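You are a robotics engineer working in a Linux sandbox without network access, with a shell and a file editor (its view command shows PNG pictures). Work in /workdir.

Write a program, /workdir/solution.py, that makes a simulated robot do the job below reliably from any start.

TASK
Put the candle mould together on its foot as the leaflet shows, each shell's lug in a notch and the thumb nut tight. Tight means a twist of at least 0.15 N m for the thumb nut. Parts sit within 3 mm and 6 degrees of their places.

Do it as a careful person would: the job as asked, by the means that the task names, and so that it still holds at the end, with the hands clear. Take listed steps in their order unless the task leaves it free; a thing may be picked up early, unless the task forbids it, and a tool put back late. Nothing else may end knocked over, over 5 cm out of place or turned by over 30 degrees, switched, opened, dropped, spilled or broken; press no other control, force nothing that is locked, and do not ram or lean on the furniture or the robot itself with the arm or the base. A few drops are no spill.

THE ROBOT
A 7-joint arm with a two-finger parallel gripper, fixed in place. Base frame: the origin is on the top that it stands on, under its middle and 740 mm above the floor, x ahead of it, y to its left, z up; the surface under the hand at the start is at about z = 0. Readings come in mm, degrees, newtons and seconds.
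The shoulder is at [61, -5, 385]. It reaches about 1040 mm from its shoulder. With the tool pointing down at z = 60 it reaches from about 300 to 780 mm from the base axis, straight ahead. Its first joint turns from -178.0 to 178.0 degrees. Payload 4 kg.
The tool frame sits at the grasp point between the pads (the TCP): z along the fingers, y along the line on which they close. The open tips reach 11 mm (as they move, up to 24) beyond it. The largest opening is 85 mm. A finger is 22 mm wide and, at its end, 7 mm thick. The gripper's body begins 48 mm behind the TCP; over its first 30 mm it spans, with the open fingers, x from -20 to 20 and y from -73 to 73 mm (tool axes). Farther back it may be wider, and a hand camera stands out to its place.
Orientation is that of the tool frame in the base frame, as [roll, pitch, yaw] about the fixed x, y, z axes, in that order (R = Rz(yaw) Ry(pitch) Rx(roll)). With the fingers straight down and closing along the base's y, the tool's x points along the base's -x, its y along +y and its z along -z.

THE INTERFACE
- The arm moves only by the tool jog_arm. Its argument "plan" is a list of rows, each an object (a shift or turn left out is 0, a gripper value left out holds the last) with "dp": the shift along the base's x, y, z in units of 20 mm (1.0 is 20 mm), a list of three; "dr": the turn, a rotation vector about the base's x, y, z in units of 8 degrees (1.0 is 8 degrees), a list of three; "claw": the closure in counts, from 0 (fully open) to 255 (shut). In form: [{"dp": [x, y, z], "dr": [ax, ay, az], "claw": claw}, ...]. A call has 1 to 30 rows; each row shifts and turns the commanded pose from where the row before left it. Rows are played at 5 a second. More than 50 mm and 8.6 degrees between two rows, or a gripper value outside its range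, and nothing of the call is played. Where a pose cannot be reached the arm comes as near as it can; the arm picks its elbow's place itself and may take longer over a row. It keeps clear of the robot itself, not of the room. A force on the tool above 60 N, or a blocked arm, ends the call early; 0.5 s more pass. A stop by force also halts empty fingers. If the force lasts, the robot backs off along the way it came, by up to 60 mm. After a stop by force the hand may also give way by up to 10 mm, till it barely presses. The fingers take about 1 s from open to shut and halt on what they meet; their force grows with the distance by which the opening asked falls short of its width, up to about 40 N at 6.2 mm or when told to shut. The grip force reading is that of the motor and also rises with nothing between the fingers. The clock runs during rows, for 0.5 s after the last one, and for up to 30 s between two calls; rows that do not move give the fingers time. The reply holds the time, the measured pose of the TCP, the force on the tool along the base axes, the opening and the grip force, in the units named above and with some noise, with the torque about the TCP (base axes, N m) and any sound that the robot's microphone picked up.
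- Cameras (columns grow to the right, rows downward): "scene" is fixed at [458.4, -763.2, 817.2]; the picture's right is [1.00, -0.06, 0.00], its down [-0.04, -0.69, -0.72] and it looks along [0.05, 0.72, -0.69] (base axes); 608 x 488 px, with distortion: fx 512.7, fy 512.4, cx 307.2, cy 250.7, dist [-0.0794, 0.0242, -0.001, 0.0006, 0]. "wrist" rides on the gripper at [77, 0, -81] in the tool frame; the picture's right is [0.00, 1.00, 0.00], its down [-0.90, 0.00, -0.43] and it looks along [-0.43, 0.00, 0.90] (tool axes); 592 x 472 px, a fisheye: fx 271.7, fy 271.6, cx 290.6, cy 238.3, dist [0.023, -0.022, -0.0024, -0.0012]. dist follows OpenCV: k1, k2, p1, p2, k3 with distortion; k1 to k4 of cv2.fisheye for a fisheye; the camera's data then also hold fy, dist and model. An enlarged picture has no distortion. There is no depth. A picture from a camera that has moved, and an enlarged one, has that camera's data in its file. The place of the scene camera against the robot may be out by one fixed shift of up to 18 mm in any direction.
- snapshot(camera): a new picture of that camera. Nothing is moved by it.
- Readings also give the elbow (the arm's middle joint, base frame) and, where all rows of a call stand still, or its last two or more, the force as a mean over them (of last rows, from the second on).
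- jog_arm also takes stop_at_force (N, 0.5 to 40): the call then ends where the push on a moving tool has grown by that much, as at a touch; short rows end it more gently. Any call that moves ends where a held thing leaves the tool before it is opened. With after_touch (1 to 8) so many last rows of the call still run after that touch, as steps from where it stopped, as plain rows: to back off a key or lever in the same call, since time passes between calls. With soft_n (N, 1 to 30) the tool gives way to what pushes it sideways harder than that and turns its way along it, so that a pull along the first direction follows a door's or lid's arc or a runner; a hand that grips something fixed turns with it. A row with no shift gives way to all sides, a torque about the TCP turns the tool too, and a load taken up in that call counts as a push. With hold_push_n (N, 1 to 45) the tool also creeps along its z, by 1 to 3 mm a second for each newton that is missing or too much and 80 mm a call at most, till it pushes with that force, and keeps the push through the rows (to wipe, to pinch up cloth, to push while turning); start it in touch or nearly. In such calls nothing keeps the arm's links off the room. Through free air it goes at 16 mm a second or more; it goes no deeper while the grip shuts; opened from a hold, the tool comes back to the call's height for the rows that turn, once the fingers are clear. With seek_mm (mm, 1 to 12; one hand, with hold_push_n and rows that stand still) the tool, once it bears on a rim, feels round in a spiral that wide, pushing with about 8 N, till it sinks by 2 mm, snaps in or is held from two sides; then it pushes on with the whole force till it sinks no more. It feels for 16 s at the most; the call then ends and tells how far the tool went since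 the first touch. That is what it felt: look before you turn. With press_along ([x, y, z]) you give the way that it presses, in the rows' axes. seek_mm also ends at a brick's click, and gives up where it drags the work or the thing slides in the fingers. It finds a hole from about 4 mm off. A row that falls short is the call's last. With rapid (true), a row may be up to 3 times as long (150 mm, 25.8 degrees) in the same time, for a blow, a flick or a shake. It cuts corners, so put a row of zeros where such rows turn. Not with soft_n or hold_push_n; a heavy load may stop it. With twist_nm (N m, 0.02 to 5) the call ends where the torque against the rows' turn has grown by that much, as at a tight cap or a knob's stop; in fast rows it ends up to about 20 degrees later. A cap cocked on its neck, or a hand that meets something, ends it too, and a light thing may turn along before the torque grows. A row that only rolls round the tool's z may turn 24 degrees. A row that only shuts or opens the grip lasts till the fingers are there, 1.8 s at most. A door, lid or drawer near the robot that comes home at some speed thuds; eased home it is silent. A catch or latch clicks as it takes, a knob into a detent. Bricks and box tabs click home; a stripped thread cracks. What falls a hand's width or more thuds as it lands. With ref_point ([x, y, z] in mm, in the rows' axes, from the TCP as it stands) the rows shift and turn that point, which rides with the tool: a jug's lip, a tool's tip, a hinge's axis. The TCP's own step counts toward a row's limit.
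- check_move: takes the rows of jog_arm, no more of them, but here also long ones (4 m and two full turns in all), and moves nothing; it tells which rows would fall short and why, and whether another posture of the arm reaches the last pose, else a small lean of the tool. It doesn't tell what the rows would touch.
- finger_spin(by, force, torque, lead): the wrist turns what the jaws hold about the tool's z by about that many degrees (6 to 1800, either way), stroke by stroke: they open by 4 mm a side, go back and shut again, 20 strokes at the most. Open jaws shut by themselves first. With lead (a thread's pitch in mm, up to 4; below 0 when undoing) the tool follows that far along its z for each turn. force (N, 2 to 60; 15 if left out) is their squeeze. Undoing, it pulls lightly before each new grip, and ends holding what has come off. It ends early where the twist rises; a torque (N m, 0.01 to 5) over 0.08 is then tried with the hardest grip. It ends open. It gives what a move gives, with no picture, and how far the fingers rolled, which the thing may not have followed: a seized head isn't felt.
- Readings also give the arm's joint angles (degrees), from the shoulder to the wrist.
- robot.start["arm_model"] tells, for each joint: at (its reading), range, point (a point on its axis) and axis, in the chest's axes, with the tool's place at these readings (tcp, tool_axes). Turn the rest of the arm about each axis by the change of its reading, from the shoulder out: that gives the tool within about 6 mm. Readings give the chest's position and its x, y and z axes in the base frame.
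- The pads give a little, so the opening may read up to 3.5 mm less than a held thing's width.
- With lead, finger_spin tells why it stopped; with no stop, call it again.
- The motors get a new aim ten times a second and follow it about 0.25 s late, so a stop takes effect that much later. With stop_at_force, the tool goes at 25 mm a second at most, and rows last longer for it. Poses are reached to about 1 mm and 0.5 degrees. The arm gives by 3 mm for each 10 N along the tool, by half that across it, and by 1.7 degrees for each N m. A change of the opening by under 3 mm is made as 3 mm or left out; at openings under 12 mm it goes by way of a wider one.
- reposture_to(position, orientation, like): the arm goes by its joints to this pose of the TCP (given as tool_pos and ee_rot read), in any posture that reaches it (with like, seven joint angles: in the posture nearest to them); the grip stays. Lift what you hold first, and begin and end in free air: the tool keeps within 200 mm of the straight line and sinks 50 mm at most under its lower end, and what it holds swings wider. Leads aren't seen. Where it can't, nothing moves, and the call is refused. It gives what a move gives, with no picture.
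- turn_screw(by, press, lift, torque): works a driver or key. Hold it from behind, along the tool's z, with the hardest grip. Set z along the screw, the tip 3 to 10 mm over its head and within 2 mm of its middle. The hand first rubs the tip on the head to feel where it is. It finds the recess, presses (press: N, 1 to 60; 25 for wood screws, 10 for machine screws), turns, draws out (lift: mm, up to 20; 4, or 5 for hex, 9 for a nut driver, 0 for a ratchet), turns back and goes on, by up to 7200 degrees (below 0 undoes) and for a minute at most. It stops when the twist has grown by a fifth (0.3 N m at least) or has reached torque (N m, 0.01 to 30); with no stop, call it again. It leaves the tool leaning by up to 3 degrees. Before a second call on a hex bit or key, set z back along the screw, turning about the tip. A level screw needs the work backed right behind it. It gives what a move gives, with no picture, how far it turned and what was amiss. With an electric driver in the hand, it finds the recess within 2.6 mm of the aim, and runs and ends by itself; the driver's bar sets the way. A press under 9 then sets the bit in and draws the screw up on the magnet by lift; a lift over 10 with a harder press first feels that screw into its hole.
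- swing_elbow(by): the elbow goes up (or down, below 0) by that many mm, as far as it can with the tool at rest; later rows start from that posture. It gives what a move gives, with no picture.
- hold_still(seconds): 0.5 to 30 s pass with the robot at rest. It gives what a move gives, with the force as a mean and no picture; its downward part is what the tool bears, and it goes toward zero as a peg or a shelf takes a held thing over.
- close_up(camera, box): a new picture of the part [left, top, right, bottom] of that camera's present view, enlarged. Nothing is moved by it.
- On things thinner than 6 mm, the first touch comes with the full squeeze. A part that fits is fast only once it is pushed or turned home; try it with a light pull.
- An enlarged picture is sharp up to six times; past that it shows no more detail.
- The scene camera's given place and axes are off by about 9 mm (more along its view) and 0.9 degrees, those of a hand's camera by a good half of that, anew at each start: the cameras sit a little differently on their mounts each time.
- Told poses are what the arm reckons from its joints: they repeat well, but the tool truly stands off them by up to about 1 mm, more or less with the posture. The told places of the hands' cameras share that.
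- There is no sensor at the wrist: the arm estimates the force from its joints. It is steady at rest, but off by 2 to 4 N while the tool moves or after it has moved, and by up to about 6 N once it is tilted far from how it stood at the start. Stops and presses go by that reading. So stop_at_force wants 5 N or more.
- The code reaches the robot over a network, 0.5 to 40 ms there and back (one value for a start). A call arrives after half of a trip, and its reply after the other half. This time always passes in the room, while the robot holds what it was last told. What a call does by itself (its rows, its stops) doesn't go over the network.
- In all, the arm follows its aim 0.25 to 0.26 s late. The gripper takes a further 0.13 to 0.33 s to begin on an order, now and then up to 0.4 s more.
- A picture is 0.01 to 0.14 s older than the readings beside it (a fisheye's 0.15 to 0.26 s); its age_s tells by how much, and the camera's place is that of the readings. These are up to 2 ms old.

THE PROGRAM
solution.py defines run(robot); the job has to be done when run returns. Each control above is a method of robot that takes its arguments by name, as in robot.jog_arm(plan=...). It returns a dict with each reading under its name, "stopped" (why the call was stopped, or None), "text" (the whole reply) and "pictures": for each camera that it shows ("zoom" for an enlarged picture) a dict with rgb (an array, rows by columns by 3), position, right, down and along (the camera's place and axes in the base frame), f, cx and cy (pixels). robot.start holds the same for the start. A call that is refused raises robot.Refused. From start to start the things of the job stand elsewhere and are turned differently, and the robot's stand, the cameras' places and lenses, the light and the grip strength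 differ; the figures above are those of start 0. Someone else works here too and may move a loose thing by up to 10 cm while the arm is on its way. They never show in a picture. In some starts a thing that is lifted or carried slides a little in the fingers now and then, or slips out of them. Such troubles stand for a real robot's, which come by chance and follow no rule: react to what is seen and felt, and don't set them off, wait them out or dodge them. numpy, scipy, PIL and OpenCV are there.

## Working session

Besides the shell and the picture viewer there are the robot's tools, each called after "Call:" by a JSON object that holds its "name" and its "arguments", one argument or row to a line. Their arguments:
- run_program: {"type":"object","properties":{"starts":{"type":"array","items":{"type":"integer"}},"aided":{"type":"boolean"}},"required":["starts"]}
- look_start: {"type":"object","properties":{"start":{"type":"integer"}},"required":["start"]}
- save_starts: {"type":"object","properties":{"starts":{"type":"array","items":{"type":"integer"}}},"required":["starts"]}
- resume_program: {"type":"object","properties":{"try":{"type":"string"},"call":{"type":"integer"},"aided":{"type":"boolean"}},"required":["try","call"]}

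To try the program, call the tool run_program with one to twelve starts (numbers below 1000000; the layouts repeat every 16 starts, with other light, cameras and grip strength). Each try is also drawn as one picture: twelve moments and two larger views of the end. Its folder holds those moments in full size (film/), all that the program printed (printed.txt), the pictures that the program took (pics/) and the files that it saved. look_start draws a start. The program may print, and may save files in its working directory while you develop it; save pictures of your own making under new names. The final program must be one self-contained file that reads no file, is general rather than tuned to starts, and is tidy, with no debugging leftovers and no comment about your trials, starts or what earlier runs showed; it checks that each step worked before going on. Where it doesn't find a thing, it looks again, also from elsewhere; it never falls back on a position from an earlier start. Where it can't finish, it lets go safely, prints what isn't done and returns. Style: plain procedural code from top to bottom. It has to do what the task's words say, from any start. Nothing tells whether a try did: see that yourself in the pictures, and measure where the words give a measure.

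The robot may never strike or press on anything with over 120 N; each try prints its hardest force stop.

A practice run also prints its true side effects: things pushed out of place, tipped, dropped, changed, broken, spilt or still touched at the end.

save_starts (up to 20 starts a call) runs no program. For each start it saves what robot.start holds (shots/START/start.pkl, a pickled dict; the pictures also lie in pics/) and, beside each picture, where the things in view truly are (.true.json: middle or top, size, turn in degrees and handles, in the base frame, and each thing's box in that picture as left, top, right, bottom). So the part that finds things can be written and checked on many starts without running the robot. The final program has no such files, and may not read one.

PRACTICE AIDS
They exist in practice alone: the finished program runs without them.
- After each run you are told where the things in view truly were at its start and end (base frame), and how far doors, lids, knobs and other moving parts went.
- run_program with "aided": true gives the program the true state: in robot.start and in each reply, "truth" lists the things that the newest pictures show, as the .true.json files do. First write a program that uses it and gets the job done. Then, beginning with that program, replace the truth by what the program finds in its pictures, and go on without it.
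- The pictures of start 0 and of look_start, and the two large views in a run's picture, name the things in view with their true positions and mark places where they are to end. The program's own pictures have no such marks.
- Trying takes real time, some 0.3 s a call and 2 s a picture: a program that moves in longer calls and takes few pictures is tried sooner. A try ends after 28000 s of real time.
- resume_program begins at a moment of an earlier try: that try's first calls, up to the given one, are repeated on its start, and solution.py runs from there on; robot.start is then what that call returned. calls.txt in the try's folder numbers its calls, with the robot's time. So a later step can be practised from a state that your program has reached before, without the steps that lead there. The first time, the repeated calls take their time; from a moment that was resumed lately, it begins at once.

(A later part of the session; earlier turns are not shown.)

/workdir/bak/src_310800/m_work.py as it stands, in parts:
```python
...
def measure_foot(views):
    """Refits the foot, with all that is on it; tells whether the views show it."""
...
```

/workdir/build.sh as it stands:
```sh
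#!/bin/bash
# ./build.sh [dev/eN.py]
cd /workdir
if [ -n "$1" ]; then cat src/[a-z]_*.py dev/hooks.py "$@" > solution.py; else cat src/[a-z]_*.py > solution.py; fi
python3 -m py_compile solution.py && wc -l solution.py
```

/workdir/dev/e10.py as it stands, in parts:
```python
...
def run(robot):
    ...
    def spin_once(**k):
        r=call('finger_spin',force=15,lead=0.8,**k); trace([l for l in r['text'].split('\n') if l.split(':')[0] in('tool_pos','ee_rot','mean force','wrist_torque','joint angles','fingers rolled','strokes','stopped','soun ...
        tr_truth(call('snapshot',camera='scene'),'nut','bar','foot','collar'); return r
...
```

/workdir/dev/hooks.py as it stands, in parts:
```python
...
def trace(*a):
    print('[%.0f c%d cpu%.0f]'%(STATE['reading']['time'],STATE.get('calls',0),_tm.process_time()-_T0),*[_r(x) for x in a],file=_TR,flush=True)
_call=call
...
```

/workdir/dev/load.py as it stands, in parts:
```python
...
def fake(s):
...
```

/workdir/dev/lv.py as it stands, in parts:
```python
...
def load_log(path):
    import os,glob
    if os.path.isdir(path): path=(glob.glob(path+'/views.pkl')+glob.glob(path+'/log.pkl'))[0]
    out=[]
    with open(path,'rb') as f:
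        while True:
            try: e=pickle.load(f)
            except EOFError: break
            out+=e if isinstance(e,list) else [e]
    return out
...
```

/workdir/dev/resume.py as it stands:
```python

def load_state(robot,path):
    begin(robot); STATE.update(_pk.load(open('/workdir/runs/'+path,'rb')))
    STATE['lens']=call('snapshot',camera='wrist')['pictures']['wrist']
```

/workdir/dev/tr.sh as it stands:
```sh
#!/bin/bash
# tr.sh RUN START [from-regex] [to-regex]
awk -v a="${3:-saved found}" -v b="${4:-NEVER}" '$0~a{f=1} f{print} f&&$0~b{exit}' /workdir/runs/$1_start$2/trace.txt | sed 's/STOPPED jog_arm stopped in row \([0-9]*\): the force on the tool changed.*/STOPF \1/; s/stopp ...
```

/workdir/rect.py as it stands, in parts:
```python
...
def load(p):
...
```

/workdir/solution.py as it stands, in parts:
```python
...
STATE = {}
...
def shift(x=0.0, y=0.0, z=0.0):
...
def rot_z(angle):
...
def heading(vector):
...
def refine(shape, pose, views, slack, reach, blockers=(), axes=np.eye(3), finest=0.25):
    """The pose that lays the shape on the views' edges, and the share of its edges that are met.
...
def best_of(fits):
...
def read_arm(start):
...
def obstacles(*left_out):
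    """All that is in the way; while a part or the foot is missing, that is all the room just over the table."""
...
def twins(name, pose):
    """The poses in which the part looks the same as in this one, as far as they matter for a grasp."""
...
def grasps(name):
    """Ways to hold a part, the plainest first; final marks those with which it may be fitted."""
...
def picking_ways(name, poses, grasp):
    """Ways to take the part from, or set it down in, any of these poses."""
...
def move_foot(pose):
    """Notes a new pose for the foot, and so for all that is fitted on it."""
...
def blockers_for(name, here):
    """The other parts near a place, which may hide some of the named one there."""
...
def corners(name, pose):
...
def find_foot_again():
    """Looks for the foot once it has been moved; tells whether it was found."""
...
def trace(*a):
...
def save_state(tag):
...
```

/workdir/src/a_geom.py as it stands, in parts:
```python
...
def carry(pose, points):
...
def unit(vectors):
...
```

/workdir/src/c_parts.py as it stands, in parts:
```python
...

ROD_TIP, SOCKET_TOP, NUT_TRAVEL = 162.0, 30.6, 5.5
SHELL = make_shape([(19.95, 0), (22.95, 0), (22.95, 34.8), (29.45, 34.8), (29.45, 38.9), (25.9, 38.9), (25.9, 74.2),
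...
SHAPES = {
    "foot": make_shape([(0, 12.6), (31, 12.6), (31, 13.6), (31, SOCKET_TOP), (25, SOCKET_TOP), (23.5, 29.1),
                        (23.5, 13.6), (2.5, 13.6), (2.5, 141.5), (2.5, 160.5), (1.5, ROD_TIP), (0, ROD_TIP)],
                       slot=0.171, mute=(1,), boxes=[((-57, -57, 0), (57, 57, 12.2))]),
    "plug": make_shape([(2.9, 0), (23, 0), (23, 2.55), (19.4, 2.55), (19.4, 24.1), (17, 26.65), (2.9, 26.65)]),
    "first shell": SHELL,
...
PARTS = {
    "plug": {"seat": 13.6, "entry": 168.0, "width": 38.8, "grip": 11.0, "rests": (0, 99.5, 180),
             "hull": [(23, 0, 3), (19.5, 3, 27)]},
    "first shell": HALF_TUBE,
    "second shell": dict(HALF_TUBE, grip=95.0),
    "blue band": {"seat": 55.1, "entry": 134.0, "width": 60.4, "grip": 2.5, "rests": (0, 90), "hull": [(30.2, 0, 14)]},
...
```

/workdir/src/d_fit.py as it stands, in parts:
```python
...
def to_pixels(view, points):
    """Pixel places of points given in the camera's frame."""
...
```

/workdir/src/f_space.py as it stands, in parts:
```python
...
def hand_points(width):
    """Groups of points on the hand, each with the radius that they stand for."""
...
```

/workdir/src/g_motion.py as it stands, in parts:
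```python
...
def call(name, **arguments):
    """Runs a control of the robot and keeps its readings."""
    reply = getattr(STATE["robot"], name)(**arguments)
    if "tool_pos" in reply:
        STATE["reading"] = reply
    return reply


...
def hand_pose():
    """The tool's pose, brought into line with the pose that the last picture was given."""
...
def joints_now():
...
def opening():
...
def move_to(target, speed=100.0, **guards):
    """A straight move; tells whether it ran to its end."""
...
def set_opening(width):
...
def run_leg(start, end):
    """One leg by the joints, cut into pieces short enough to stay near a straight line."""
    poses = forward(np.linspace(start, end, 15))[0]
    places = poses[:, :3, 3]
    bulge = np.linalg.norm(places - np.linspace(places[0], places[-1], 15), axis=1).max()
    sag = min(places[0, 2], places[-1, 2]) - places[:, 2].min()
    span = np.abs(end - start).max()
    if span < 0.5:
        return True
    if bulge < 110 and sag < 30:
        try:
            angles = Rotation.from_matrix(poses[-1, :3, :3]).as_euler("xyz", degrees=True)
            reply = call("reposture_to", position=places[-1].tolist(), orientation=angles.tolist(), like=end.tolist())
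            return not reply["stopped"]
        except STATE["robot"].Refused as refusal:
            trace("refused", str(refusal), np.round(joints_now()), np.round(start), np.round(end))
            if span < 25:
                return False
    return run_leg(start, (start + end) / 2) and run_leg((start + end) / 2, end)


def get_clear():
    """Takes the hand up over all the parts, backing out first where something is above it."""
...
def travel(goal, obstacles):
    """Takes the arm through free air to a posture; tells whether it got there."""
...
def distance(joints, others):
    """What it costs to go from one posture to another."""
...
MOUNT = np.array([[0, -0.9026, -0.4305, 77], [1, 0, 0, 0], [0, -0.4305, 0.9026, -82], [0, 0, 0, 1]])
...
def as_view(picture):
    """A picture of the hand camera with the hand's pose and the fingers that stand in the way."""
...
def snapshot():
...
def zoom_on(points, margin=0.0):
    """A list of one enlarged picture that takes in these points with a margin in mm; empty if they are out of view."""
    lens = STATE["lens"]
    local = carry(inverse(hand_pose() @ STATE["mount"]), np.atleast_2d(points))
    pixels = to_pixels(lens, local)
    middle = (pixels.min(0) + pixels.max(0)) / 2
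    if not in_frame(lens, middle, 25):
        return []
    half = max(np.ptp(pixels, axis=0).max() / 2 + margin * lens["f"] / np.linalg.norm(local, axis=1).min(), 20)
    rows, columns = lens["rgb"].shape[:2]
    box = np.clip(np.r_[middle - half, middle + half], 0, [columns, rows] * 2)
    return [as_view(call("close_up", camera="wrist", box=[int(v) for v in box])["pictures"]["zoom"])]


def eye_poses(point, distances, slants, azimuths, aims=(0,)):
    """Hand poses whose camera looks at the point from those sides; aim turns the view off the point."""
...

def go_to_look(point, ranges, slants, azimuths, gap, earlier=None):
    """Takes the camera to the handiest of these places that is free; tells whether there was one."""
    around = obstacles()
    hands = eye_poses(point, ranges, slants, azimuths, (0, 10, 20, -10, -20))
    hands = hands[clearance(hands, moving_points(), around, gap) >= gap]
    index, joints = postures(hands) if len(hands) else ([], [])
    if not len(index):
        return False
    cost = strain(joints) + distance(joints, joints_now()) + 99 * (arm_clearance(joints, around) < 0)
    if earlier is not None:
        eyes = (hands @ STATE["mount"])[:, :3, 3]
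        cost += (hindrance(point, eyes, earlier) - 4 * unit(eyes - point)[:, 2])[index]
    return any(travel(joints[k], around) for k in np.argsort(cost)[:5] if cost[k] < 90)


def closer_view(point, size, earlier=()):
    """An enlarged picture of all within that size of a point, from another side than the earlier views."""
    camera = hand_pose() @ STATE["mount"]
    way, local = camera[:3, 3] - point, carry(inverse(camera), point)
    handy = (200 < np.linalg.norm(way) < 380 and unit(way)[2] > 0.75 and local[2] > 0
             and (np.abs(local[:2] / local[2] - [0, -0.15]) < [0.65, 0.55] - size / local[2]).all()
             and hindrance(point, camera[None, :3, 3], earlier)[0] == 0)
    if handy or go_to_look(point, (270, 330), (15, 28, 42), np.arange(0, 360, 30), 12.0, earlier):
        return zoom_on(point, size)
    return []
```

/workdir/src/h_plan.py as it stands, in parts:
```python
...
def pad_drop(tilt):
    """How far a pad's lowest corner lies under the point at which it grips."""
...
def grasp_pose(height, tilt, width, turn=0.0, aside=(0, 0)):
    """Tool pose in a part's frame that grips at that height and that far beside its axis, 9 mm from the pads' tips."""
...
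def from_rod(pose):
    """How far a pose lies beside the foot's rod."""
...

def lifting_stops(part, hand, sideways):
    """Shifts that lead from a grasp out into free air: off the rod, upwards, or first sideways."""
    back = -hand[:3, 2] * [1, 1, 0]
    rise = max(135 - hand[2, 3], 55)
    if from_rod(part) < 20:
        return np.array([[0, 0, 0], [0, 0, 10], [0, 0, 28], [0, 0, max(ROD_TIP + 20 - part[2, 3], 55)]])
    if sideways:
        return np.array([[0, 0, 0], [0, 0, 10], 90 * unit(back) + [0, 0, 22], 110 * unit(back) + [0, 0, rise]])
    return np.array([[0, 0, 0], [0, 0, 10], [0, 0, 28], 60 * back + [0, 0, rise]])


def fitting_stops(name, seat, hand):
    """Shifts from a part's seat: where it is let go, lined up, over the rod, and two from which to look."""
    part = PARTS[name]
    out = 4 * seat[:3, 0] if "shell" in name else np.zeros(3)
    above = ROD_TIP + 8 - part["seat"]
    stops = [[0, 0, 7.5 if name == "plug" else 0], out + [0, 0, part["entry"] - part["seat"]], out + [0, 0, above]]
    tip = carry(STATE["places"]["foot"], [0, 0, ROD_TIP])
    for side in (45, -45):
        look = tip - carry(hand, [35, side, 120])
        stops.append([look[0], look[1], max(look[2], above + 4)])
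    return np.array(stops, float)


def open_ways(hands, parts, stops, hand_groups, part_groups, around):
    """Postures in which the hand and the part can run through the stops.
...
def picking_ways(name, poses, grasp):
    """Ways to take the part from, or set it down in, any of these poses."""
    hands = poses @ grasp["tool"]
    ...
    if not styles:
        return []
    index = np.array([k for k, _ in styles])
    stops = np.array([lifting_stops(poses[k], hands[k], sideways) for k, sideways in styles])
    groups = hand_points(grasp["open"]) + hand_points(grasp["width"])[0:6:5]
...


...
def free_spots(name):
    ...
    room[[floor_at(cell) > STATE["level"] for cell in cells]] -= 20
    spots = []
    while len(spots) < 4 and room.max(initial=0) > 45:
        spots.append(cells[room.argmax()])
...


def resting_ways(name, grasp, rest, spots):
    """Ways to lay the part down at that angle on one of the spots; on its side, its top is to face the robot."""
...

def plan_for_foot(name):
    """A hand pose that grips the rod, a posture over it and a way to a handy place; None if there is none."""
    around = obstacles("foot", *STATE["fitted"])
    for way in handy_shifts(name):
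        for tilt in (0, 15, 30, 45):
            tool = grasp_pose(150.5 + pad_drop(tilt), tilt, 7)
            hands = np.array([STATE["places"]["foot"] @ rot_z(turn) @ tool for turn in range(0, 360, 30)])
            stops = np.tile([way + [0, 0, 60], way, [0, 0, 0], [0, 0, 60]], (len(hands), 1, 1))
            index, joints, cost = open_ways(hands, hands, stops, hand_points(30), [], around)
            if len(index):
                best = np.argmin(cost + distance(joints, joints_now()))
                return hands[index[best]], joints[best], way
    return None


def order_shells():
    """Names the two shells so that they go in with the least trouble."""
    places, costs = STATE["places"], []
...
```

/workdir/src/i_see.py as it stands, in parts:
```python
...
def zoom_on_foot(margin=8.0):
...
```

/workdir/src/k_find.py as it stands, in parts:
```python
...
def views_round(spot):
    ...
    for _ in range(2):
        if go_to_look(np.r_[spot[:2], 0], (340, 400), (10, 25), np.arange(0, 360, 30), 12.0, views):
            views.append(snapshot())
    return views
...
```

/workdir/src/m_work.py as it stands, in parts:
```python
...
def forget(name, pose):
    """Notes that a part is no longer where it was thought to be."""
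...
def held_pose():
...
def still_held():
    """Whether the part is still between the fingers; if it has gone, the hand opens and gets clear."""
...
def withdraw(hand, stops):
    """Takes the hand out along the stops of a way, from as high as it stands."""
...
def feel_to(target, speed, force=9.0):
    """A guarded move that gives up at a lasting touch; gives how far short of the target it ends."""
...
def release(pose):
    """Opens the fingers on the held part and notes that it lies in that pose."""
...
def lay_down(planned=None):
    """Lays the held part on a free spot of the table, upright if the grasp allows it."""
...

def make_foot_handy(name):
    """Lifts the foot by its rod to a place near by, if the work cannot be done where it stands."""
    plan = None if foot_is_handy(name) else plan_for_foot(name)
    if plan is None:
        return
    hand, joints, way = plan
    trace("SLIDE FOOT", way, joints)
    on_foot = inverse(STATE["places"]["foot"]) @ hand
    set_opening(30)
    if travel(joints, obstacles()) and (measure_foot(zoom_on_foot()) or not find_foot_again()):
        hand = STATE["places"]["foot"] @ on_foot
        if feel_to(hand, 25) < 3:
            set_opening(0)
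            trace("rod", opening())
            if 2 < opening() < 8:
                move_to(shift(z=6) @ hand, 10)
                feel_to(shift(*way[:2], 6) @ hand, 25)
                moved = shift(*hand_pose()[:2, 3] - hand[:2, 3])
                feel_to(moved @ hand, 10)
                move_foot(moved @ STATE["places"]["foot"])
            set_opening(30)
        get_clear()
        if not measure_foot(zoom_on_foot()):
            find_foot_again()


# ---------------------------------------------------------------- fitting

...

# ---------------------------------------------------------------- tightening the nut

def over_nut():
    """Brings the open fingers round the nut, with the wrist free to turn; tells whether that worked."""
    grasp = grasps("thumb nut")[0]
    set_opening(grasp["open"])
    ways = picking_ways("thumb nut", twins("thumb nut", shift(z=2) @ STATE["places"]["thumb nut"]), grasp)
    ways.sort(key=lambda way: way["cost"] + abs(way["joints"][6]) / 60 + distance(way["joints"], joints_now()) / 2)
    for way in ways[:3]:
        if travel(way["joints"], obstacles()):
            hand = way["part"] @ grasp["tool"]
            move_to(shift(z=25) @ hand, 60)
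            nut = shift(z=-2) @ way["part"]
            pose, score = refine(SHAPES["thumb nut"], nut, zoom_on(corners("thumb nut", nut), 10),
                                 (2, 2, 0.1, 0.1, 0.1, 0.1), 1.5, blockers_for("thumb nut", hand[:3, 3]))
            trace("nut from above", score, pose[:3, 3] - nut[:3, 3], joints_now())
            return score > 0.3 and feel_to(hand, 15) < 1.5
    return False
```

```bash
cd /workdir; sed 's/ cpu[0-9]*//; s/tool_pos/p/; s/joint angles/q/' runs/017_start10/trace.txt | cut -c1-330
```

```text
[706 c428] nut from above 0.68 [0.25, -0.56, -0.01] [-16.2, 15.3, 0.7, 133.5, -0.6, 31.1, 0.6]
[708 c429]   feel [0.21, -0.08, -0.26] [3.5, 0.7, 1.7] None
[708 c429] True
[773 c430] ['p: [324.0, -77.9, 183.9]', 'ee_rot: [179.7, -0.3, 102.9]', 'mean force: [3.93, 0.27, 2.46]', 'wrist_torque: [-0.11, 0.66, 0.08]', 'q: [35.4, 39.4, 77.0, 137.1, -56.1, 48.7, -174.7]', 'fingers rolled: 960.0', 'strokes: 6']
[773 c431]    truth mould foot [324.0, -78.0, 81.0] -167.0
[773 c431]    truth pouring collar [325.0, -78.0, 131.0] 48.0
[773 c431]    truth wick bar [325.0, -77.0, 146.0] -167.0
[773 c431]    truth thumb nut [324.0, -78.0, 160.0] 58.0
[833 c432] ['p: [323.7, -76.9, 182.4]', 'ee_rot: [179.7, -0.2, 102.4]', 'mean force: [3.1, -0.24, 0.46]', 'wrist_torque: [-0.09, 0.43, 0.15]', 'q: [35.6, 39.7, 77.0, 137.4, -56.7, 48.6, -174.8]', 'fingers rolled: 720.0', 'strokes: 5']
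[833 c433]    truth mould foot [324.0, -78.0, 81.0] -167.0
[833 c433]    truth pouring collar [325.0, -78.0, 131.0] 48.0
[833 c433]    truth wick bar [325.0, -77.0, 146.0] -167.0
[833 c433]    truth thumb nut [324.0, -78.0, 158.0] 58.0
[872 c434] STOPPED finger_spin the twist at the wrist rose to the torque asked for
[872 c434] ['p: [323.4, -78.2, 182.2]', 'ee_rot: [-179.7, 0.0, -121.8]', 'mean force: [4.12, -0.75, 0.82]', 'wrist_torque: [-0.01, 0.61, 0.05]', 'q: [14.5, 23.4, 40.2, 136.9, -32.7, 28.3, -69.0]', 'fingers rolled: 270.0', 'strokes: 4', 'stopped: the twist at the wrist rose to the torque asked for']
[872 c435]    truth mould foot [324.0, -78.0, 81.0] -167.0
[872 c435]    truth pouring collar [325.0, -78.0, 131.0] 48.0
[872 c435]    truth wick bar [325.0, -77.0, 146.0] -167.0
[872 c435]    truth thumb nut [324.0, -78.0, 158.0] 133.0
[872 c435] saved spun
[884 c436] STOPPED finger_spin the twist at the wrist rose to the torque asked for
[884 c436] ['p: [323.1, -78.7, 182.1]', 'ee_rot: [-179.8, 0.0, -124.5]', 'mean force: [3.42, -0.75, 2.83]', 'wrist_torque: [0.05, 0.52, 0.09]', 'q: [14.9, 23.7, 41.0, 136.9, -33.2, 28.7, -71.1]', 'fingers rolled: 1.0', 'strokes: 2', 'stopped: the twist at the wrist rose to the torque asked for']
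[884 c437]    truth mould foot [324.0, -78.0, 81.0] -167.0
[884 c437]    truth pouring collar [325.0, -78.0, 131.0] 48.0
[884 c437]    truth wick bar [325.0, -77.0, 146.0] -167.0
[884 c437]    truth thumb nut [324.0, -78.0, 158.0] 130.0
[896 c438] STOPPED finger_spin the twist at the wrist rose to the torque asked for
[896 c438] ['p: [323.3, -78.2, 182.0]', 'ee_rot: [-179.8, 0.1, -131.6]', 'mean force: [1.46, -0.85, 1.21]', 'wrist_torque: [0.01, 0.21, 0.06]', 'q: [16.4, 24.1, 43.0, 136.9, -34.7, 29.3, -76.5]', 'fingers rolled: 1.0', 'strokes: 2', 'stopped: the twist at the wrist rose to the torque asked for']
[896 c439]    truth mould foot [324.0, -78.0, 81.0] -167.0
[896 c439]    truth pouring collar [325.0, -78.0, 131.0] 48.0
[896 c439]    truth wick bar [325.0, -77.0, 146.0] -167.0
[896 c439]    truth thumb nut [324.0, -78.0, 158.0] 126.0
[925 c440] STOPPED finger_spin the twist at the wrist rose to the torque asked for
[925 c440] ['p: [324.1, -77.6, 182.9]', 'ee_rot: [-179.5, -0.2, -74.8]', 'mean force: [2.77, -0.05, 0.63]', 'wrist_torque: [-0.11, 0.37, 0.14]', 'q: [4.2, 21.1, 26.5, 136.7, -22.3, 25.5, -33.8]', 'fingers rolled: 120.0', 'strokes: 4', 'stopped: the twist at the wrist rose to the torque asked for']
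[925 c441]    truth mould foot [324.0, -78.0, 81.0] -167.0
[925 c441]    truth pouring collar [325.0, -78.0, 131.0] 48.0
[925 c441]    truth wick bar [325.0, -77.0, 146.0] -167.0
[925 c441]    truth thumb nut [324.0, -78.0, 158.0] 124.0
[947 c442] ['p: [323.6, -77.9, 184.6]', 'ee_rot: [-179.4, 0.2, -94.6]', 'mean force: [2.84, -1.23, 1.83]', 'wrist_torque: [0.14, 0.34, 0.05]', 'q: [8.4, 21.5, 32.4, 136.8, -26.7, 26.8, -48.3]', 'fingers rolled: 200.0', 'strokes: 3']
[947 c443]    truth mould foot [324.0, -78.0, 81.0] -167.0
[947 c443]    truth pouring collar [325.0, -78.0, 131.0] 48.0
[947 c443]    truth wick bar [325.0, -77.0, 146.0] -167.0
[947 c443]    truth thumb nut [324.0, -78.0, 158.0] 122.0
```

```bash
cd /workdir && python3 - <<'EOF'
def sub(path, old, new, count=1):
    s=open(path).read()
    assert old in s, (path, old)
    open(path,'w').write(s.replace(old,new,count))
sub('src/c_parts.py','162.0, 30.6, 5.5','162.0, 30.6, 5.0')
sub('src/g_motion.py','''    """Runs a control of the robot and keeps its readings."""
    reply = getattr(STATE["robot"], name)(**arguments)
''','''    """Runs a control of the robot and keeps its readings; a refused call counts as stopped."""
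    try:
        reply = getattr(STATE["robot"], name)(**arguments)
    except STATE["robot"].Refused as refusal:
        return {"stopped": str(refusal), "refused": True, "pictures": {}}
''')
sub('src/g_motion.py','''        try:
            angles = Rotation.from_matrix(poses[-1, :3, :3]).as_euler("xyz", degrees=True)
            reply = call("reposture_to", position=places[-1].tolist(), orientation=angles.tolist(), like=end.tolist())
            return not reply["stopped"]
        except STATE["robot"].Refused as refusal:
            trace("refused", str(refusal), np.round(joints_now()), np.round(start), np.round(end))
            if span < 25:
                return False
''','''        angles = Rotation.from_matrix(poses[-1, :3, :3]).as_euler("xyz", degrees=True)
        reply = call("reposture_to", position=places[-1].tolist(), orientation=angles.tolist(), like=end.tolist())
        if "refused" not in reply or span < 25:
            return not reply["stopped"]
''')
sub('src/g_motion.py','''    return [as_view(call("close_up", camera="wrist", box=[int(v) for v in box])["pictures"]["zoom"])]''',
'''    return [as_view(picture) for picture in call("close_up", camera="wrist", box=[int(v) for v in box])["pictures"].values()]''')

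s=open('src/m_work.py').read()
a=s.index('# ---------------------------------------------------------------- tightening the nut')
s=s[:a]+'''# ---------------------------------------------------------------- tightening the nut

def over_nut():
    """Brings the open fingers round the nut, with the wrist free to turn; tells whether that worked."""
    name = "thumb nut"
    grasp = grasps(name)[0]
    set_opening(grasp["open"])
    ways = picking_ways(name, twins(name, shift(z=1.5) @ STATE["places"][name]), grasp)
    ways.sort(key=lambda way: way["cost"] + abs(way["joints"][6]) / 60 + distance(way["joints"], joints_now()) / 2)
    for way in ways[:3]:
        if travel(way["joints"], obstacles()):
            move_to(shift(z=25) @ way["part"] @ grasp["tool"], 60)
            nut = shift(z=-1.5) @ way["part"]
            pose, score = refine(SHAPES[name], nut, zoom_on(corners(name, nut), 10), (2, 2, 0.1, 0.1, 0.1, 0.1), 1.5,
                                 blockers_for(name, nut[:3, 3]))
            trace("nut from above", score, pose[:3, 3] - nut[:3, 3], joints_now())
            return score > 0.3 and feel_to(shift(*(pose - nut)[:2, 3] / 2) @ way["part"] @ grasp["tool"], 15) < 1.5
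    return False


def spin_nut(by, torque):
    """Turns the nut; gives how far the fingers rolled and whether the twist rose to that torque."""
    reply = call("finger_spin", by=by, force=15, torque=torque, lead=np.copysign(PITCH, by))
    trace([l for l in reply.get("text", "").split("\\n") if l.split(":")[0] in ("tool_pos", "ee_rot", "mean force", "joint angles", "fingers rolled", "strokes", "sound")])
    return abs(reply.get("fingers rolled", 0.0)), "torque asked" in (reply["stopped"] or "")


def run_down():
    """Screws the nut on until it stands fast against a new try, then nips it up; tells whether it stood fast."""
    total = 0.0
    for _ in range(12):
        rolled, held_back = spin_nut(1800, 0.2)
        total += rolled
        if held_back and rolled < 25:
            spin_nut(30, 0.3)
            return True
        if total > 3600:
            break
    return False


def gap_under_nut():
    """Looks from the side at the nut and the wick bar; gives the gap between them, or None if they are not seen."""
    places, views = STATE["places"], []
    marks = np.vstack([corners(name, places[name]) for name in ("wick bar", "thumb nut")])
    sides = heading(places["wick bar"][:3, 0]) + np.r_[40:141:20, 220:321:20]
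    for _ in range(2):
        if go_to_look(marks.mean(0), (200, 250, 300), (55, 65, 75), sides, 15.0, views):
            views += zoom_on(marks, 8)
        blockers = blockers_for("wick bar", places["foot"][:3, 3])
        bar, bar_score = refine(SHAPES["wick bar"], places["wick bar"], views, (2, 2, 2, 1, 1, 6), 2.5,
                                blockers, finest=0.3)
        blockers = blockers_for("thumb nut", places["foot"][:3, 3])
        nut, score = best_of(refine(SHAPES["thumb nut"], bar @ shift(z=9 + rise), views, (0.3, 0.3, 3, 1, 1, 1), 1.5,
                                    blockers, finest=0.3) for rise in (0, 2.5, 5, 7.5))
        gap = (inverse(bar) @ nut)[2, 3] - 9
        trace("GAP", bar_score, score, gap, (inverse(places["wick bar"]) @ bar)[:3, 3], heading((inverse(places["wick bar"]) @ bar)[:3, 0]))
        if min(bar_score, score) > 0.42:
            places["thumb nut"] = places["wick bar"] @ shift(z=9 + gap)
            return gap
    return None


def tighten():
    """Screws the nut down on the wick bar; tells whether it is tight there."""
    name, fast = "thumb nut", False
    for _ in range(4):
        if over_nut():
            if fast:
                spin_nut(-180, 0.5)
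            fast = run_down()
        set_opening(50)
        get_clear()
        gap = gap_under_nut()
        if gap is None and find_foot_again():
            gap = gap_under_nut()
        if gap is None and not fast:
            STATE["fitted"].remove(name)
            forget(name, STATE["places"][name])
            if not assemble(name):
                return False
        elif fast and (gap is None or gap < 1.5):
            return gap is not None
    return False


# ---------------------------------------------------------------- the job

def let_go():
    """Leaves whatever is still held on the table and takes the hand clear."""
    lay_down()
    if still_held():
        feel_to(shift(z=-held_pose()[2, 3]) @ hand_pose(), 25, 6.0)
        if still_held():
            release(held_pose())
    get_clear()


def run(robot):
    STATE.clear()
    STATE.update(robot=robot, reading=robot.start, lens=robot.start["pictures"]["wrist"], mount=MOUNT,
                 bias=np.zeros(6), balance=np.ones(3), slopes=[], level=0.0, top=None, clutter=[],
                 places={}, lost={}, absent=set(), fitted=[], held=None, grasp=None)
    read_arm(robot.start)
    if not learn_scene():
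        print("Not done: the mould's foot was not found, so nothing is fitted.")
        return
    tight = all(assemble(name) for name in PARTS) and tighten()
    let_go()
    for name in PARTS:
        if name not in STATE["fitted"]:
            print(f"Not done: the {name} is not fitted.")
    print("The mould is together and its nut is tight." if tight else "Not done: the thumb nut is not known to be tight.")
'''
open('src/m_work.py','w').write(s)
sub('src/c_parts.py','ROD_TIP, SOCKET_TOP, NUT_TRAVEL = 162.0, 30.6, 5.0','ROD_TIP, SOCKET_TOP, NUT_TRAVEL, PITCH = 162.0, 30.6, 5.0, 0.8')
EOF
cat > dev/e7.py <<'EOF'

_learn=learn_scene
def learn_scene():
    r=_learn(); save_state('found'); return r
_assemble=assemble
def assemble(name):
    r=_assemble(name); save_state(name.replace(' ','_') if r else 'failed'); return r
_print=print
def print(*a,**k):
    if 'file' not in k: trace('PRINT',*a)
    _print(*a,**k)
EOF
cat > dev/nospin.py <<'EOF'

def run_down(): return True
def tighten():
    over_nut(); get_clear(); gap_under_nut(); return True
EOF
grep -n "fingers rolled" -r runs/010_start1/solution.py | head -2; cat > dev/e11.py <<'EOF'

def run(robot):
    load_state(robot,'017_start10/state_spun.pkl')
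    trace(list(robot.start.keys()))
    trace(run_down()); set_opening(50); get_clear(); trace(gap_under_nut())
    # foot relocation drill: take it close to the pedestal, then let the program bring it back
    global handy_shifts, foot_is_handy
    hs,fh=handy_shifts,foot_is_handy
    handy_shifts=lambda name:[np.array([-75.,10,0])]; foot_is_handy=lambda name:False
    make_foot_handy('thumb nut'); trace('foot now',STATE['places']['foot'][:3,3])
    handy_shifts,foot_is_handy=hs,fh
    trace('handy',foot_is_handy('thumb nut'))
    make_foot_handy('thumb nut'); trace('foot now',STATE['places']['foot'][:3,3])
    move_foot(shift(60,-70)@rot_z(1)@STATE['places']['foot'])
    trace(find_foot_again(),STATE['places']['foot'][:3,3],heading(STATE['places']['foot'][:3,0]))
    trace(gap_under_nut()); let_go()
EOF
./build.sh dev/resume.py dev/e11.py; cat runs/017_start10/calls.txt | tail -12
```

```text
2214 solution.py
434 872.3 s finger_spin
435 872.3 s snapshot
436 884.3 s finger_spin
437 884.3 s snapshot
438 896.5 s finger_spin
439 896.5 s snapshot
440 925.4 s finger_spin
441 925.4 s snapshot
442 946.7 s finger_spin
443 946.8 s snapshot
444 948.1 s jog_arm
445 949.2 s jog_arm
```

```bash
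cd /workdir && python3 - <<'EOF'
s=open('dev/e11.py').read()
s=s.replace("017_start10/state_spun.pkl')","013_start10/state_thumb_nut.pkl'); STATE['places']['thumb nut']=STATE['places']['thumb nut']@shift(z=NUT_TRAVEL)")
s=s.replace("trace(run_down()); set_opening(50); get_clear(); ","")
s=s.replace("    global handy_shifts, foot_is_handy\n","").replace("def run(robot):\n","def run(robot):\n    global handy_shifts, foot_is_handy\n")
open('dev/e11.py','w').write(s)
EOF
cat > dev/e12.py <<'EOF'

def run(robot):
    global handy_shifts, foot_is_handy
    load_state(robot,'013_start10/state_first_shell.pkl')
    hs,fh=handy_shifts,foot_is_handy
    handy_shifts=lambda name:[np.array([-85.,15,0])]; foot_is_handy=lambda name:False
    make_foot_handy('second shell'); trace('foot now',STATE['places']['foot'][:3,3])
    handy_shifts,foot_is_handy=hs,fh
    trace('handy',foot_is_handy('second shell'))
    trace(assemble('second shell')); trace('foot now',STATE['places']['foot'][:3,3])
    move_foot(shift(60,-70)@rot_z(1)@STATE['places']['foot'])
    trace(assemble('blue band'),STATE['places']['foot'][:3,3],heading(STATE['places']['foot'][:3,0]))
    let_go()
EOF
./build.sh dev/resume.py dev/e12.py
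```

```text
2211 solution.py
```

Call:
{"name": "resume_program", "arguments": {
  "try": "013_start10",
  "call": 206
}}

```text
start 10: the program ran to its end; ended at 674 s after 191 calls; force stops 0; side effects: none; picture: runs/018_start10/film.png
truly, at the start (base frame, mm): mould foot middle [324.0, -77.0, 81.0], turned -167.0 degrees; seal plug middle [580.0, 132.0, 19.0], turned -69.0 degrees; mould shell middle [554.0, -17.0, 55.0], turned -40.0 degrees; mould shell middle [502.0, 28.0, 55.0], turned -20.0 degrees; wide blue band middle [21.0, -388.0, 7.0], turned 143.0 degrees; narrow yellow band middle [187.0, -272.0, 12.0], turned -135.0 degrees; pouring collar middle [105.0, -449.0, 11.0], turned 20.0 degrees; wick bar middle [-25.0, -337.0, 5.0], turned 46.0 degrees; thumb nut middle [512.0, 182.0, 13.0], turned -2.0 degrees; candle mould leaflet middle [442.0, -304.0, 133.0], turned -126.0 degrees; mould parts tray middle [117.0, -272.0, 5.0], turned -135.0 degrees
truly, at the end (base frame, mm): mould foot middle [291.0, -83.0, 81.0], turned 171.0 degrees; seal plug middle [290.0, -83.0, 28.0], turned -153.0 degrees; mould shell middle [276.0, -81.0, 72.0], turned 171.0 degrees; mould shell middle [305.0, -85.0, 72.0], turned -9.0 degrees; wide blue band middle [291.0, -83.0, 63.0], turned -45.0 degrees; narrow yellow band middle [187.0, -272.0, 12.0], turned -135.0 degrees; pouring collar middle [105.0, -449.0, 11.0], turned 20.0 degrees; wick bar middle [-25.0, -337.0, 5.0], turned 46.0 degrees; thumb nut middle [511.0, 182.0, 13.0], turned -2.0 degrees; candle mould leaflet middle [442.0, -304.0, 133.0], turned -126.0 degrees; shell tray middle [556.0, 149.0, 7.0], turned -136.0 degrees; mould parts tray middle [117.0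, -272.0, 5.0], turned -135.0 degrees
The foot is not where it was seen.
```

```bash
cd /workdir; W=200 dev/tr.sh 018 10 "."
```

```text
[371 c207] SLIDE FOOT [-85.0 15.0 0.0] [-23.58 20.73 0.0 119.36 -7.24 54.02 161.74]
[381 c211] foot [0.67] [-0.63 0.64 0.41] 13.38 tip [323.23 -77.16 163.69]
[385 c212]   feel [-0.13 -0.86 0.7] [2.8 -0.9 -0.7]
[386 c213] rod 4.3
[390 c215] STOPF 10
[391 c216] STOPF 2
[394 c217] STOPF 9
[395 c218]   feel [0.27 0.24 0.2] [3.7 -0.1 -1.7]
[397 c219]   feel [0.5 -0.3 0.3] [3.2 -0.4 -2.2]
[401 c223] foot [0.07 0.05] [0.85 0.25 0.01] 13.41 tip [239.38 -61.54 163.69]
[417 c231] foot [[[292.0 -84.0] 81.0 0.74] [[204.0 -260.0] 45.0 0.18] [[468.0 144.0] 45.0 0.13]]
[423 c237] foot [0.45] [-1.58 1.05 -0.67] -8.53 tip [290.45 -82.82 163.02]
[423 c237] foot [0.4] [-1.58 0.99 -0.65] 81.45 tip [290.42 -82.82 163.04]
[423 c237] foot now [290.42 -82.95 1.02]
[423 c237] handy True
[423 c237] plan second shell None 7.66 -25 45.9 [15.03 33.31 0.0 120.04 61.03 23.43 68.35] [-22.05 22.05 0.0 107.36 5.91 75.06 10.74]
[433 c242] part second shell [0.84] 0.85 [-0.46 0.08 0.32] [541.07 -7.15 0.39] -40.23
[434 c244] part second shell [0.84] 0.86 [0.07 -0.01 0.08] [541.14 -7.16 0.47] -40.13
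[438 c246]   feel [-0.47 -0.17 0.04] [3.2 1.0 3.8]
[439 c247] gripped 46.0 25.9 [3.2 1.0 4.4]
[442 c250] in hand second shell 0.83 [-0.49 -0.34 0.96] [-0.24 -0.14 0.02] w 46.0 26.6
[452 c256] foot [0.53] [-0.4 0.4 -1.5] -8.58 tip [290.37 -83.13 161.52]
[454 c258] in hand second shell 0.75 [0.07 0.01 -0.11] [0.01 0.01 -0.01] w 46.0 25.6
[460 c259]   feel [-0.1 0.49 -0.73] [2.6 -1.5 -3.2]
[460 c260]   wide 0.45 [0.45 0.22 0.22 0.19 0.18]
[460 c260] in hand second shell 0.45 [0.05 0.02 0.18] [-0.05 0.47 -0.1] w 46.0 26.7
[462 c261]   feel [0.16 -0.04 -0.19] [2.7 -1.3 -2.4]
[467 c266]   feel [0.29 0.81 0.21] [2.7 -1.6 -1.2]
[470 c267] STOPF 8
[472 c269] STOPF 4
[472 c269]   feel [0.03 -0.52 8.31] [3.5 -2.2 0.9] SF
[484 c276] CHECK second shell 0.63 [0.44 0.52 1.79] lean 0.15 yaw 1.42
[484 c276] True
[484 c276] foot now [290.02 -82.55 -0.48]
[484 c276] plan blue band None 6.44 30 60.4 [-67.18 40.82 0.0 122.01 -122.98 -36.18 29.73] [15.19 23.95 0.0 119.56 -152.82 -59.04 33.45]
[498 c283] part blue band [0.89] 0.89 [-0.25 0.15 1.41] [19.62 -387.96 0.48] 14.97
[501 c285] part blue band [0.85] 0.89 [-0.06 0.08 0.12] [19.56 -387.88 0.6] 14.97
[504 c287]   feel [0.06 0.52 0.7] [5.0 -2.4 -0.6]
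[506 c288] gripped 60.0 26.0 [5.1 -2.3 0.0]
[509 c291] in hand blue band 0.9 [0.02 0.35 0.21] [0.04 0.53 0.21] w 60.0 25.3
[516 c296] foot [0.03 0.04] [11.35 11.83 -0.34] -3.34 tip [363.1 -136.3 161.17]
[525 c302] STOPPED reposture_to it found no way there; nothing moved
[525 c303] STOPPED reposture_to it found no way there; nothing moved
[533 c309] foot [[[472.0 148.0] 45.0 0.15] [[496.0 -140.0] 51.0 0.15] [[360.0 0.0] 33.0 0.14]]
[560 c329] foot [[[292.0 -80.0] 81.0 0.64] [[204.0 -272.0] 45.0 0.18] [[476.0 152.0] 42.0 0.16]]
[576 c336] foot [0.46] [-2.57 -2.35 1.45] -8.54 tip [290.29 -82.98 162.96]
[576 c336] foot [0.47] [-2.56 -2.37 1.49] 81.44 tip [290.29 -82.98 163.01]
[576 c337] in hand blue band 0.82 [0.13 0.04 -0.14] [-0.0 0.03 -0.02] w 60.0 25.2
[585 c341] in hand blue band 0.86 [-0.11 -0.02 0.16] [-0.01 -0.29 -0.04] w 59.5 25.6
[590 c343]   feel [-0.17 -0.27 0.91] [3.6 1.3 2.3]
[606 c353] blue band spots [[[388.0 376.0] 0.20000000298023224] [[52.0 196.0] 0.009999999776482582] [[788.0 -120.0] 0.0] [[944.0 36.0] 0.0]]
[612 c359] inspect blue band [388.0 376.0] 0 1 0.84 [399.32 380.17 0.1] 0.0 loose 0.84 0.02
[612 c359] plan blue band None 6.84 45 60.4 [19.64 59.72 0.0 81.02 -43.14 69.15 142.28] [-52.96 57.03 -35.0 79.29 6.39 90.91 145.19]
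[621 c364] part blue band [0.87] 0.88 [0.12 -0.11 0.22] [399.44 380.06 0.32] -45.0
[623 c366] part blue band [0.78] 0.82 [0.17 -0.03 0.3] [399.61 380.02 0.62] -45.0
[627 c368]   feel [-0.85 -1.14 0.7] [4.5 -0.3 -1.1]
[629 c369] gripped 59.5 28.2 [4.4 -0.3 -1.0]
[632 c372] in hand blue band 0.84 [0.11 -1.51 -0.41] [0.0 -0.46 0.01] w 59.5 28.0
[639 c377] foot [0.58] [0.42 -0.29 0.1] -8.39 tip [290.23 -82.94 163.06]
[642 c379] in hand blue band 0.83 [0.05 -0.03 -0.05] [0.01 -0.28 0.07] w 59.5 28.3
[645 c380]   feel [0.61 0.58 0.26] [3.1 -1.3 -1.7]
[645 c381] in hand blue band 0.83 [0.01 -0.0 -0.01] [-0.02 -0.1 -0.14] w 59.5 27.9
[646 c382]   feel [-0.55 -0.18 0.18] [3.8 -1.2 -1.5]
[652 c387]   feel [0.48 0.2 -0.22] [5.6 -2.5 -0.8]
[655 c388]   feel [-0.31 0.11 -0.02] [3.5 -1.4 -1.3]
[658 c389]   feel [-0.37 0.38 0.58] [1.8 -1.0 2.0]
[671 c395] CHECK blue band 0.82 [-0.06 0.27 0.24] lean 0.17 yaw -0.0
[671 c395] True [289.85 -82.65 1.06] -8.39
```

```bash
cd /workdir && cat > dev/v1.py <<'EOF'
import pickle,sys,cv2,numpy as np
def entries(d):
    with open(d+'/views.pkl','rb') as f:
        while True:
            try: yield pickle.load(f)
            except EOFError: return
d='/workdir/runs/'+sys.argv[1]; t0,t1=float(sys.argv[2]),float(sys.argv[3]); W=int(sys.argv[4]) if len(sys.argv)>4 else 400
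ims=[]
for e in entries(d):
    if t0<=e['t']<=t1:
        im=cv2.cvtColor(np.asarray(e['pic']['rgb']),cv2.COLOR_RGB2BGR); s=W/max(im.shape[:2]); im=cv2.resize(im,None,fx=s,fy=s,interpolation=cv2.INTER_AREA)
        c=np.zeros((W,W,3),np.uint8); c[:im.shape[0],:im.shape[1]]=im[:W,:W]; cv2.putText(c,'%.0f c%d'%(e['t'],e['calls']),(4,16),0,0.5,(0,0,255),2); ims.append(c)
ims=ims[:12]; n=min(len(ims),4 if W<=400 else 2)
while len(ims)%n: ims.append(np.zeros((W,W,3),np.uint8))
cv2.imwrite('/workdir/pics/v1.png',np.vstack([np.hstack(ims[i:i+n]) for i in range(0,len(ims),n)])); print(len(ims))
EOF
python3 dev/v1.py 018_start10 515 534
```

```text
3
```

View /workdir/pics/v1.png

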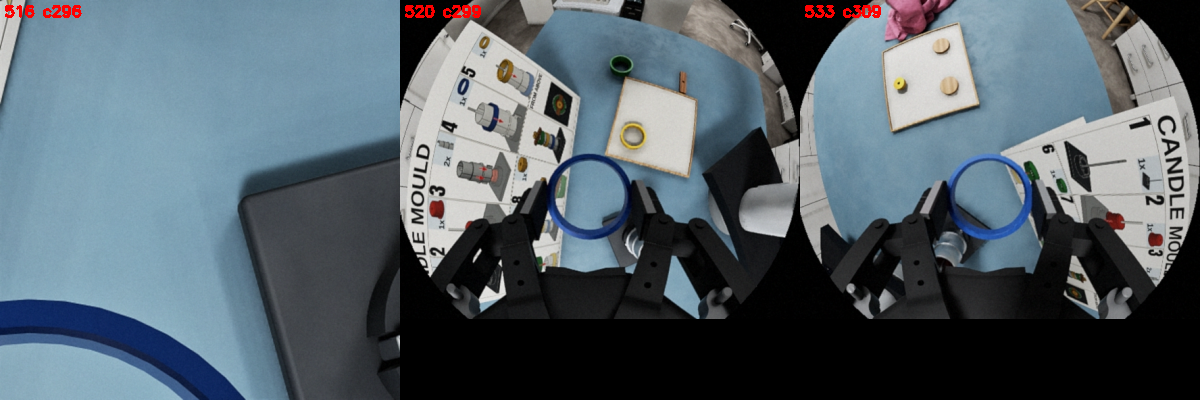

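```bash
cd /workdir && cat > dev/t1.py <<'EOF'
exec(open('/workdir/dev/load.py').read())
fake(0)
for aim in (-20,0,20):
    h=eye_poses(np.array([400.,0,0]),[300],[20],[0],[aim])[0]
    print(aim,to_pixels(STATE['lens'],carry(inverse(h@STATE['mount']),[400.,0,0])),h[:3,3].round())
EOF
python3 dev/t1.py
cat > dev/e13.py <<'EOF'

def tr_truth(*words):
    for t in call('snapshot',camera='scene').get('truth',[]) or []:
        if any(w in t['name'] for w in words): trace('   truth',t['name'],t['centre'],t['yaw'])
def run(robot):
    global handy_shifts, foot_is_handy
    load_state(robot,'013_start10/state_first_shell.pkl')
    handy_shifts=lambda name:[np.array([-50.,15,0])]
    hand,joints,way=plan_for_foot('second shell'); trace(hand[:3,:3])
    set_opening(30); travel(joints,obstacles()); feel_to(hand,25); trace(call('hold_still',seconds=0.6)['wrist_force']); set_opening(0)
    for z in (0,3,6,9,12,15,18):
        move_to(shift(z=z)@hand,10); r=call('hold_still',seconds=0.6); trace(z,hand_pose()[:3,3]-hand[:3,3],r['wrist_force'],r['wrist_torque'],opening(),r['grasp_force']); tr_truth('foot')
    for s in (0.5,1):
        move_to(shift(*s*way[:2],18)@hand,25); r=call('hold_still',seconds=0.6); trace(s,hand_pose()[:3,3]-hand[:3,3],r['wrist_force'],r['wrist_torque'],opening(),r['grasp_force']); tr_truth('foot')
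    feel_to(shift(*way[:2],0)@hand,10,20); set_opening(30); get_clear(); tr_truth('foot')
EOF
./build.sh dev/resume.py dev/e13.py
```

```text
-20 [290.6  333.34] [468.   0. 175.]
0 [290.6 238.3] [434.   0. 193.]
20 [290.6  143.26] [408.   0. 222.]
2213 solution.py
```

Call:
{"name": "resume_program", "arguments": {
  "try": "013_start10",
  "call": 206,
  "aided": true
}}

```text
start 10: the program ran to its end; ended at 417 s after 39 calls; force stops 0; side effects: none; picture: runs/019_start10/film.png
truly, at the start (base frame, mm): mould foot middle [324.0, -77.0, 81.0], turned -167.0 degrees; seal plug middle [580.0, 132.0, 19.0], turned -69.0 degrees; mould shell middle [554.0, -17.0, 55.0], turned -40.0 degrees; mould shell middle [502.0, 28.0, 55.0], turned -20.0 degrees; wide blue band middle [21.0, -388.0, 7.0], turned 143.0 degrees; narrow yellow band middle [187.0, -272.0, 12.0], turned -135.0 degrees; pouring collar middle [105.0, -449.0, 11.0], turned 20.0 degrees; wick bar middle [-25.0, -337.0, 5.0], turned 46.0 degrees; thumb nut middle [512.0, 182.0, 13.0], turned -2.0 degrees; candle mould leaflet middle [442.0, -304.0, 133.0], turned -126.0 degrees; mould parts tray middle [117.0, -272.0, 5.0], turned -135.0 degrees
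truly, at the end (base frame, mm): mould foot middle [324.0, -76.0, 81.0], turned -168.0 degrees; seal plug middle [324.0, -77.0, 28.0], turned -131.0 degrees; mould shell middle [554.0, -17.0, 55.0], turned -40.0 degrees; mould shell middle [339.0, -74.0, 72.0], turned 13.0 degrees; wide blue band middle [21.0, -388.0, 7.0], turned 143.0 degrees; narrow yellow band middle [187.0, -272.0, 12.0], turned -135.0 degrees; pouring collar middle [105.0, -449.0, 11.0], turned 20.0 degrees; wick bar middle [-25.0, -337.0, 5.0], turned 46.0 degrees; thumb nut middle [512.0, 182.0, 13.0], turned -2.0 degrees; candle mould leaflet middle [442.0, -304.0, 133.0], turned -126.0 degrees; mould parts tray middle [117.0, -272.0, 5.0], turned -135.0 degrees; shell tray middle [556.0, 149.0, 7.0], turned -136.0 degrees
```

```bash
cd /workdir; W=200 dev/tr.sh 019 10 "."
```

```text
[371 c207] [[-0.66 0.73 -0.18] [0.7 0.68 0.19] [0.26 -0.0 -0.97]]
[384 c211]   feel [-0.34 -0.25 -0.19] [2.5 -1.4 -1.1]
[385 c212] [2.4 -1.5 -1.1]
[389 c215] 0 [-0.24 -0.55 -0.09] [1.0 -3.0 -1.3] [0.04 0.43 0.14] 4.3 26.8
[389 c216]    truth mould foot [324.0 -78.0 81.0] -167.0
[391 c218] 3 [0.16 -0.05 0.31] [0.2 -4.1 -9.2] [0.05 0.34 0.09] 4.3 26.9
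[391 c219]    truth mould foot [325.0 -77.0 81.0] -167.0
[393 c220] STOPPED jog_arm stopped in row 5: the held thing left the tool
[394 c221] 6 [0.96 0.15 9.01] [2.7 -1.3 -1.6] [0.13 0.37 0.12] 0.0 23.6
[394 c222]    truth mould foot [324.0 -76.0 81.0] -168.0
[396 c224] 9 [-0.14 -0.25 9.21] [2.9 -1.3 -1.9] [0.14 0.42 0.09] 0.0 24.0
[396 c225]    truth mould foot [324.0 -76.0 81.0] -168.0
[398 c227] 12 [0.06 -0.05 11.81] [2.3 -1.3 -2.3] [0.22 0.36 0.06] 0.0 23.5
[398 c228]    truth mould foot [324.0 -76.0 81.0] -168.0
[401 c230] 15 [-0.04 0.05 14.81] [2.0 -0.7 -2.3] [0.12 0.3 0.08] 0.0 23.4
[401 c231]    truth mould foot [324.0 -76.0 81.0] -168.0
[403 c233] 18 [0.06 0.35 18.41] [3.4 -1.0 -1.8] [0.17 0.52 0.19] 0.0 23.2
[403 c234]    truth mould foot [324.0 -76.0 81.0] -168.0
[407 c236] 0.5 [-24.74 7.55 17.81] [2.0 -1.4 0.4] [0.11 0.29 0.1] 0.0 23.2
[407 c237]    truth mould foot [324.0 -76.0 81.0] -168.0
[410 c239] 1 [-49.64 14.75 17.21] [2.2 -2.2 -0.5] [0.22 0.35 0.07] 0.0 23.1
[410 c240]    truth mould foot [324.0 -76.0 81.0] -168.0
[413 c241]   feel [-0.34 -0.25 0.71] [3.3 -1.5 1.8]
[416 c245]    truth mould foot [324.0 -76.0 81.0] -168.0
```

```bash
cd /workdir && python3 - <<'EOF'
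def sub(path, old, new, count=1):
    s=open(path).read()
    assert old in s, (path, old)
    open(path,'w').write(s.replace(old,new,count))
def between(path,a,b,new):
    s=open(path).read(); i=s.index(a); j=s.index(b,i); open(path,'w').write(s[:i]+new+s[j:])

between('src/h_plan.py','def lifting_stops(','def fitting_stops(','''def lifting_stops(hand, sideways=False, part=None):
    """Shifts that lead from a grasp out into free air: upwards, first sideways, or to take a part off the rod."""
    back = -hand[:3, 2] * [1, 1, 0]
    rise = max(135 - hand[2, 3], 55)
    if part is not None and from_rod(part) < 20:
        return np.array([[0, 0, 0], [0, 0, 10], [0, 0, 28], [0, 0, max(ROD_TIP + 20 - part[2, 3], 55)]])
    if sideways:
        return np.array([[0, 0, 0], [0, 0, 10], 90 * unit(back) + [0, 0, 22], 110 * unit(back) + [0, 0, rise]])
    return np.array([[0, 0, 0], [0, 0, 10], [0, 0, 28], 60 * back + [0, 0, rise]])


''')
sub('src/h_plan.py','lifting_stops(poses[k], hands[k], sideways)','lifting_stops(hands[k], sideways, poses[k])')
between('src/h_plan.py','def plan_for_foot(','def order_shells(','''def plan_for_foot(name):
    """A grasp of the foot's socket, its stops and posture, and a way to a handy place along the closing line."""
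    middle, groups = shift(*STATE["places"]["foot"][:3, 3]), hand_points(80)
    for way in handy_shifts(name):
        hands = np.array([middle @ grasp_pose(17 + pad_drop(tilt), tilt, 62, heading(way) + turn)
                          for tilt in (50, 58, 64, 70) for turn in (80, 90, 100, -80, -90, -100)])
        stops = np.array([lifting_stops(hand) for hand in hands])
        index, joints, cost = open_ways(hands, hands, stops, groups, [], obstacles())
        onward = np.concatenate([stops[:, :1], stops + way], 1)
        free = np.isin(index, open_ways(hands, hands, onward, groups, [], obstacles("foot", *STATE["fitted"]))[0])
        if free.any():
            best = np.argmin(np.where(free, cost + distance(joints, joints_now()), np.inf))
            return hands[index[best]], stops[index[best]], joints[best], way
    return None


''')
between('src/m_work.py','def make_foot_handy(','# ---------------------------------------------------------------- fitting','''def make_foot_handy(name):
    """Draws the foot by its socket to a place near by, if the work cannot be done where it stands."""
    plan = None if foot_is_handy(name) else plan_for_foot(name)
    if plan is None:
        return
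    hand, stops, joints, way = plan
    trace("SLIDE FOOT", way, joints)
    before = STATE["places"]["foot"][:3, 3]
    set_opening(80)
    if travel(joints, obstacles()) and measure_foot(zoom_on_foot()):
        hand = shift(*(STATE["places"]["foot"][:3, 3] - before)[:2]) @ hand
        if move_to(shift(*stops[2]) @ hand, 50) and feel_to(hand, 20) < 3:
            set_opening(50)
            trace("socket", opening())
            if abs(opening() - 62) < 4:
                feel_to(shift(*way) @ hand, 20, 30.0)
                moved = shift(*(hand_pose() - hand)[:2, 3])
                move_foot(moved @ STATE["places"]["foot"])
                hand = moved @ hand
            set_opening(80)
        withdraw(hand, stops[2:])
    if not measure_foot(zoom_on_foot()):
        find_foot_again()


''')
# search views keep their mark in the upper half of the picture, away from the fingers
sub('src/g_motion.py','''def go_to_look(point, ranges, slants, azimuths, gap, earlier=None):
    """Takes the camera to the handiest of these places that is free; tells whether there was one."""
    around = obstacles()
    hands = eye_poses(point, ranges, slants, azimuths, (0, 10, 20, -10, -20))
''','''def go_to_look(point, ranges, slants, azimuths, gap, earlier=None, wide=False):
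    """Takes the camera to the handiest of these places that is free; tells whether there was one.

    For a wide look, or past a held part, the point is kept high in the picture, away from the fingers.
    """
    around = obstacles()
    hands = eye_poses(point, ranges, slants, azimuths, (20, 28) if wide or STATE["held"] else (0, 10, 20, -10, -20))
''')
sub('src/g_motion.py','''    if handy or go_to_look(''','''    if (handy and not STATE["held"]) or go_to_look(''')
sub('src/k_find.py','''np.arange(0, 360, 30), 12.0, views):
            views.append(snapshot())''','''np.arange(0, 360, 30), 12.0, views, True):
            views.append(snapshot())''')
between('src/h_plan.py','    spots = []\n    while len(spots) < 4','def resting_ways(','''    worth = np.minimum(room, 110) - np.linalg.norm(cells[:, :2] - hand_pose()[:2, 3], axis=1) / 15
    spots = []
    while len(spots) < 4 and room.max(initial=0) > 45:
        spots.append(cells[np.where(room > 45, worth, -np.inf).argmax()])
        room[np.linalg.norm(cells - spots[-1], axis=1) < 120] = 0
    return spots


''')
EOF
sed -i 's/np.array(\[-85.,15,0\])\]/np.array([-85.,15,0]),np.array([-85.,35,0]),np.array([-75.,55,0])]/' dev/e12.py; ./build.sh dev/resume.py dev/e12.py
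```

```text
2215 solution.py
```

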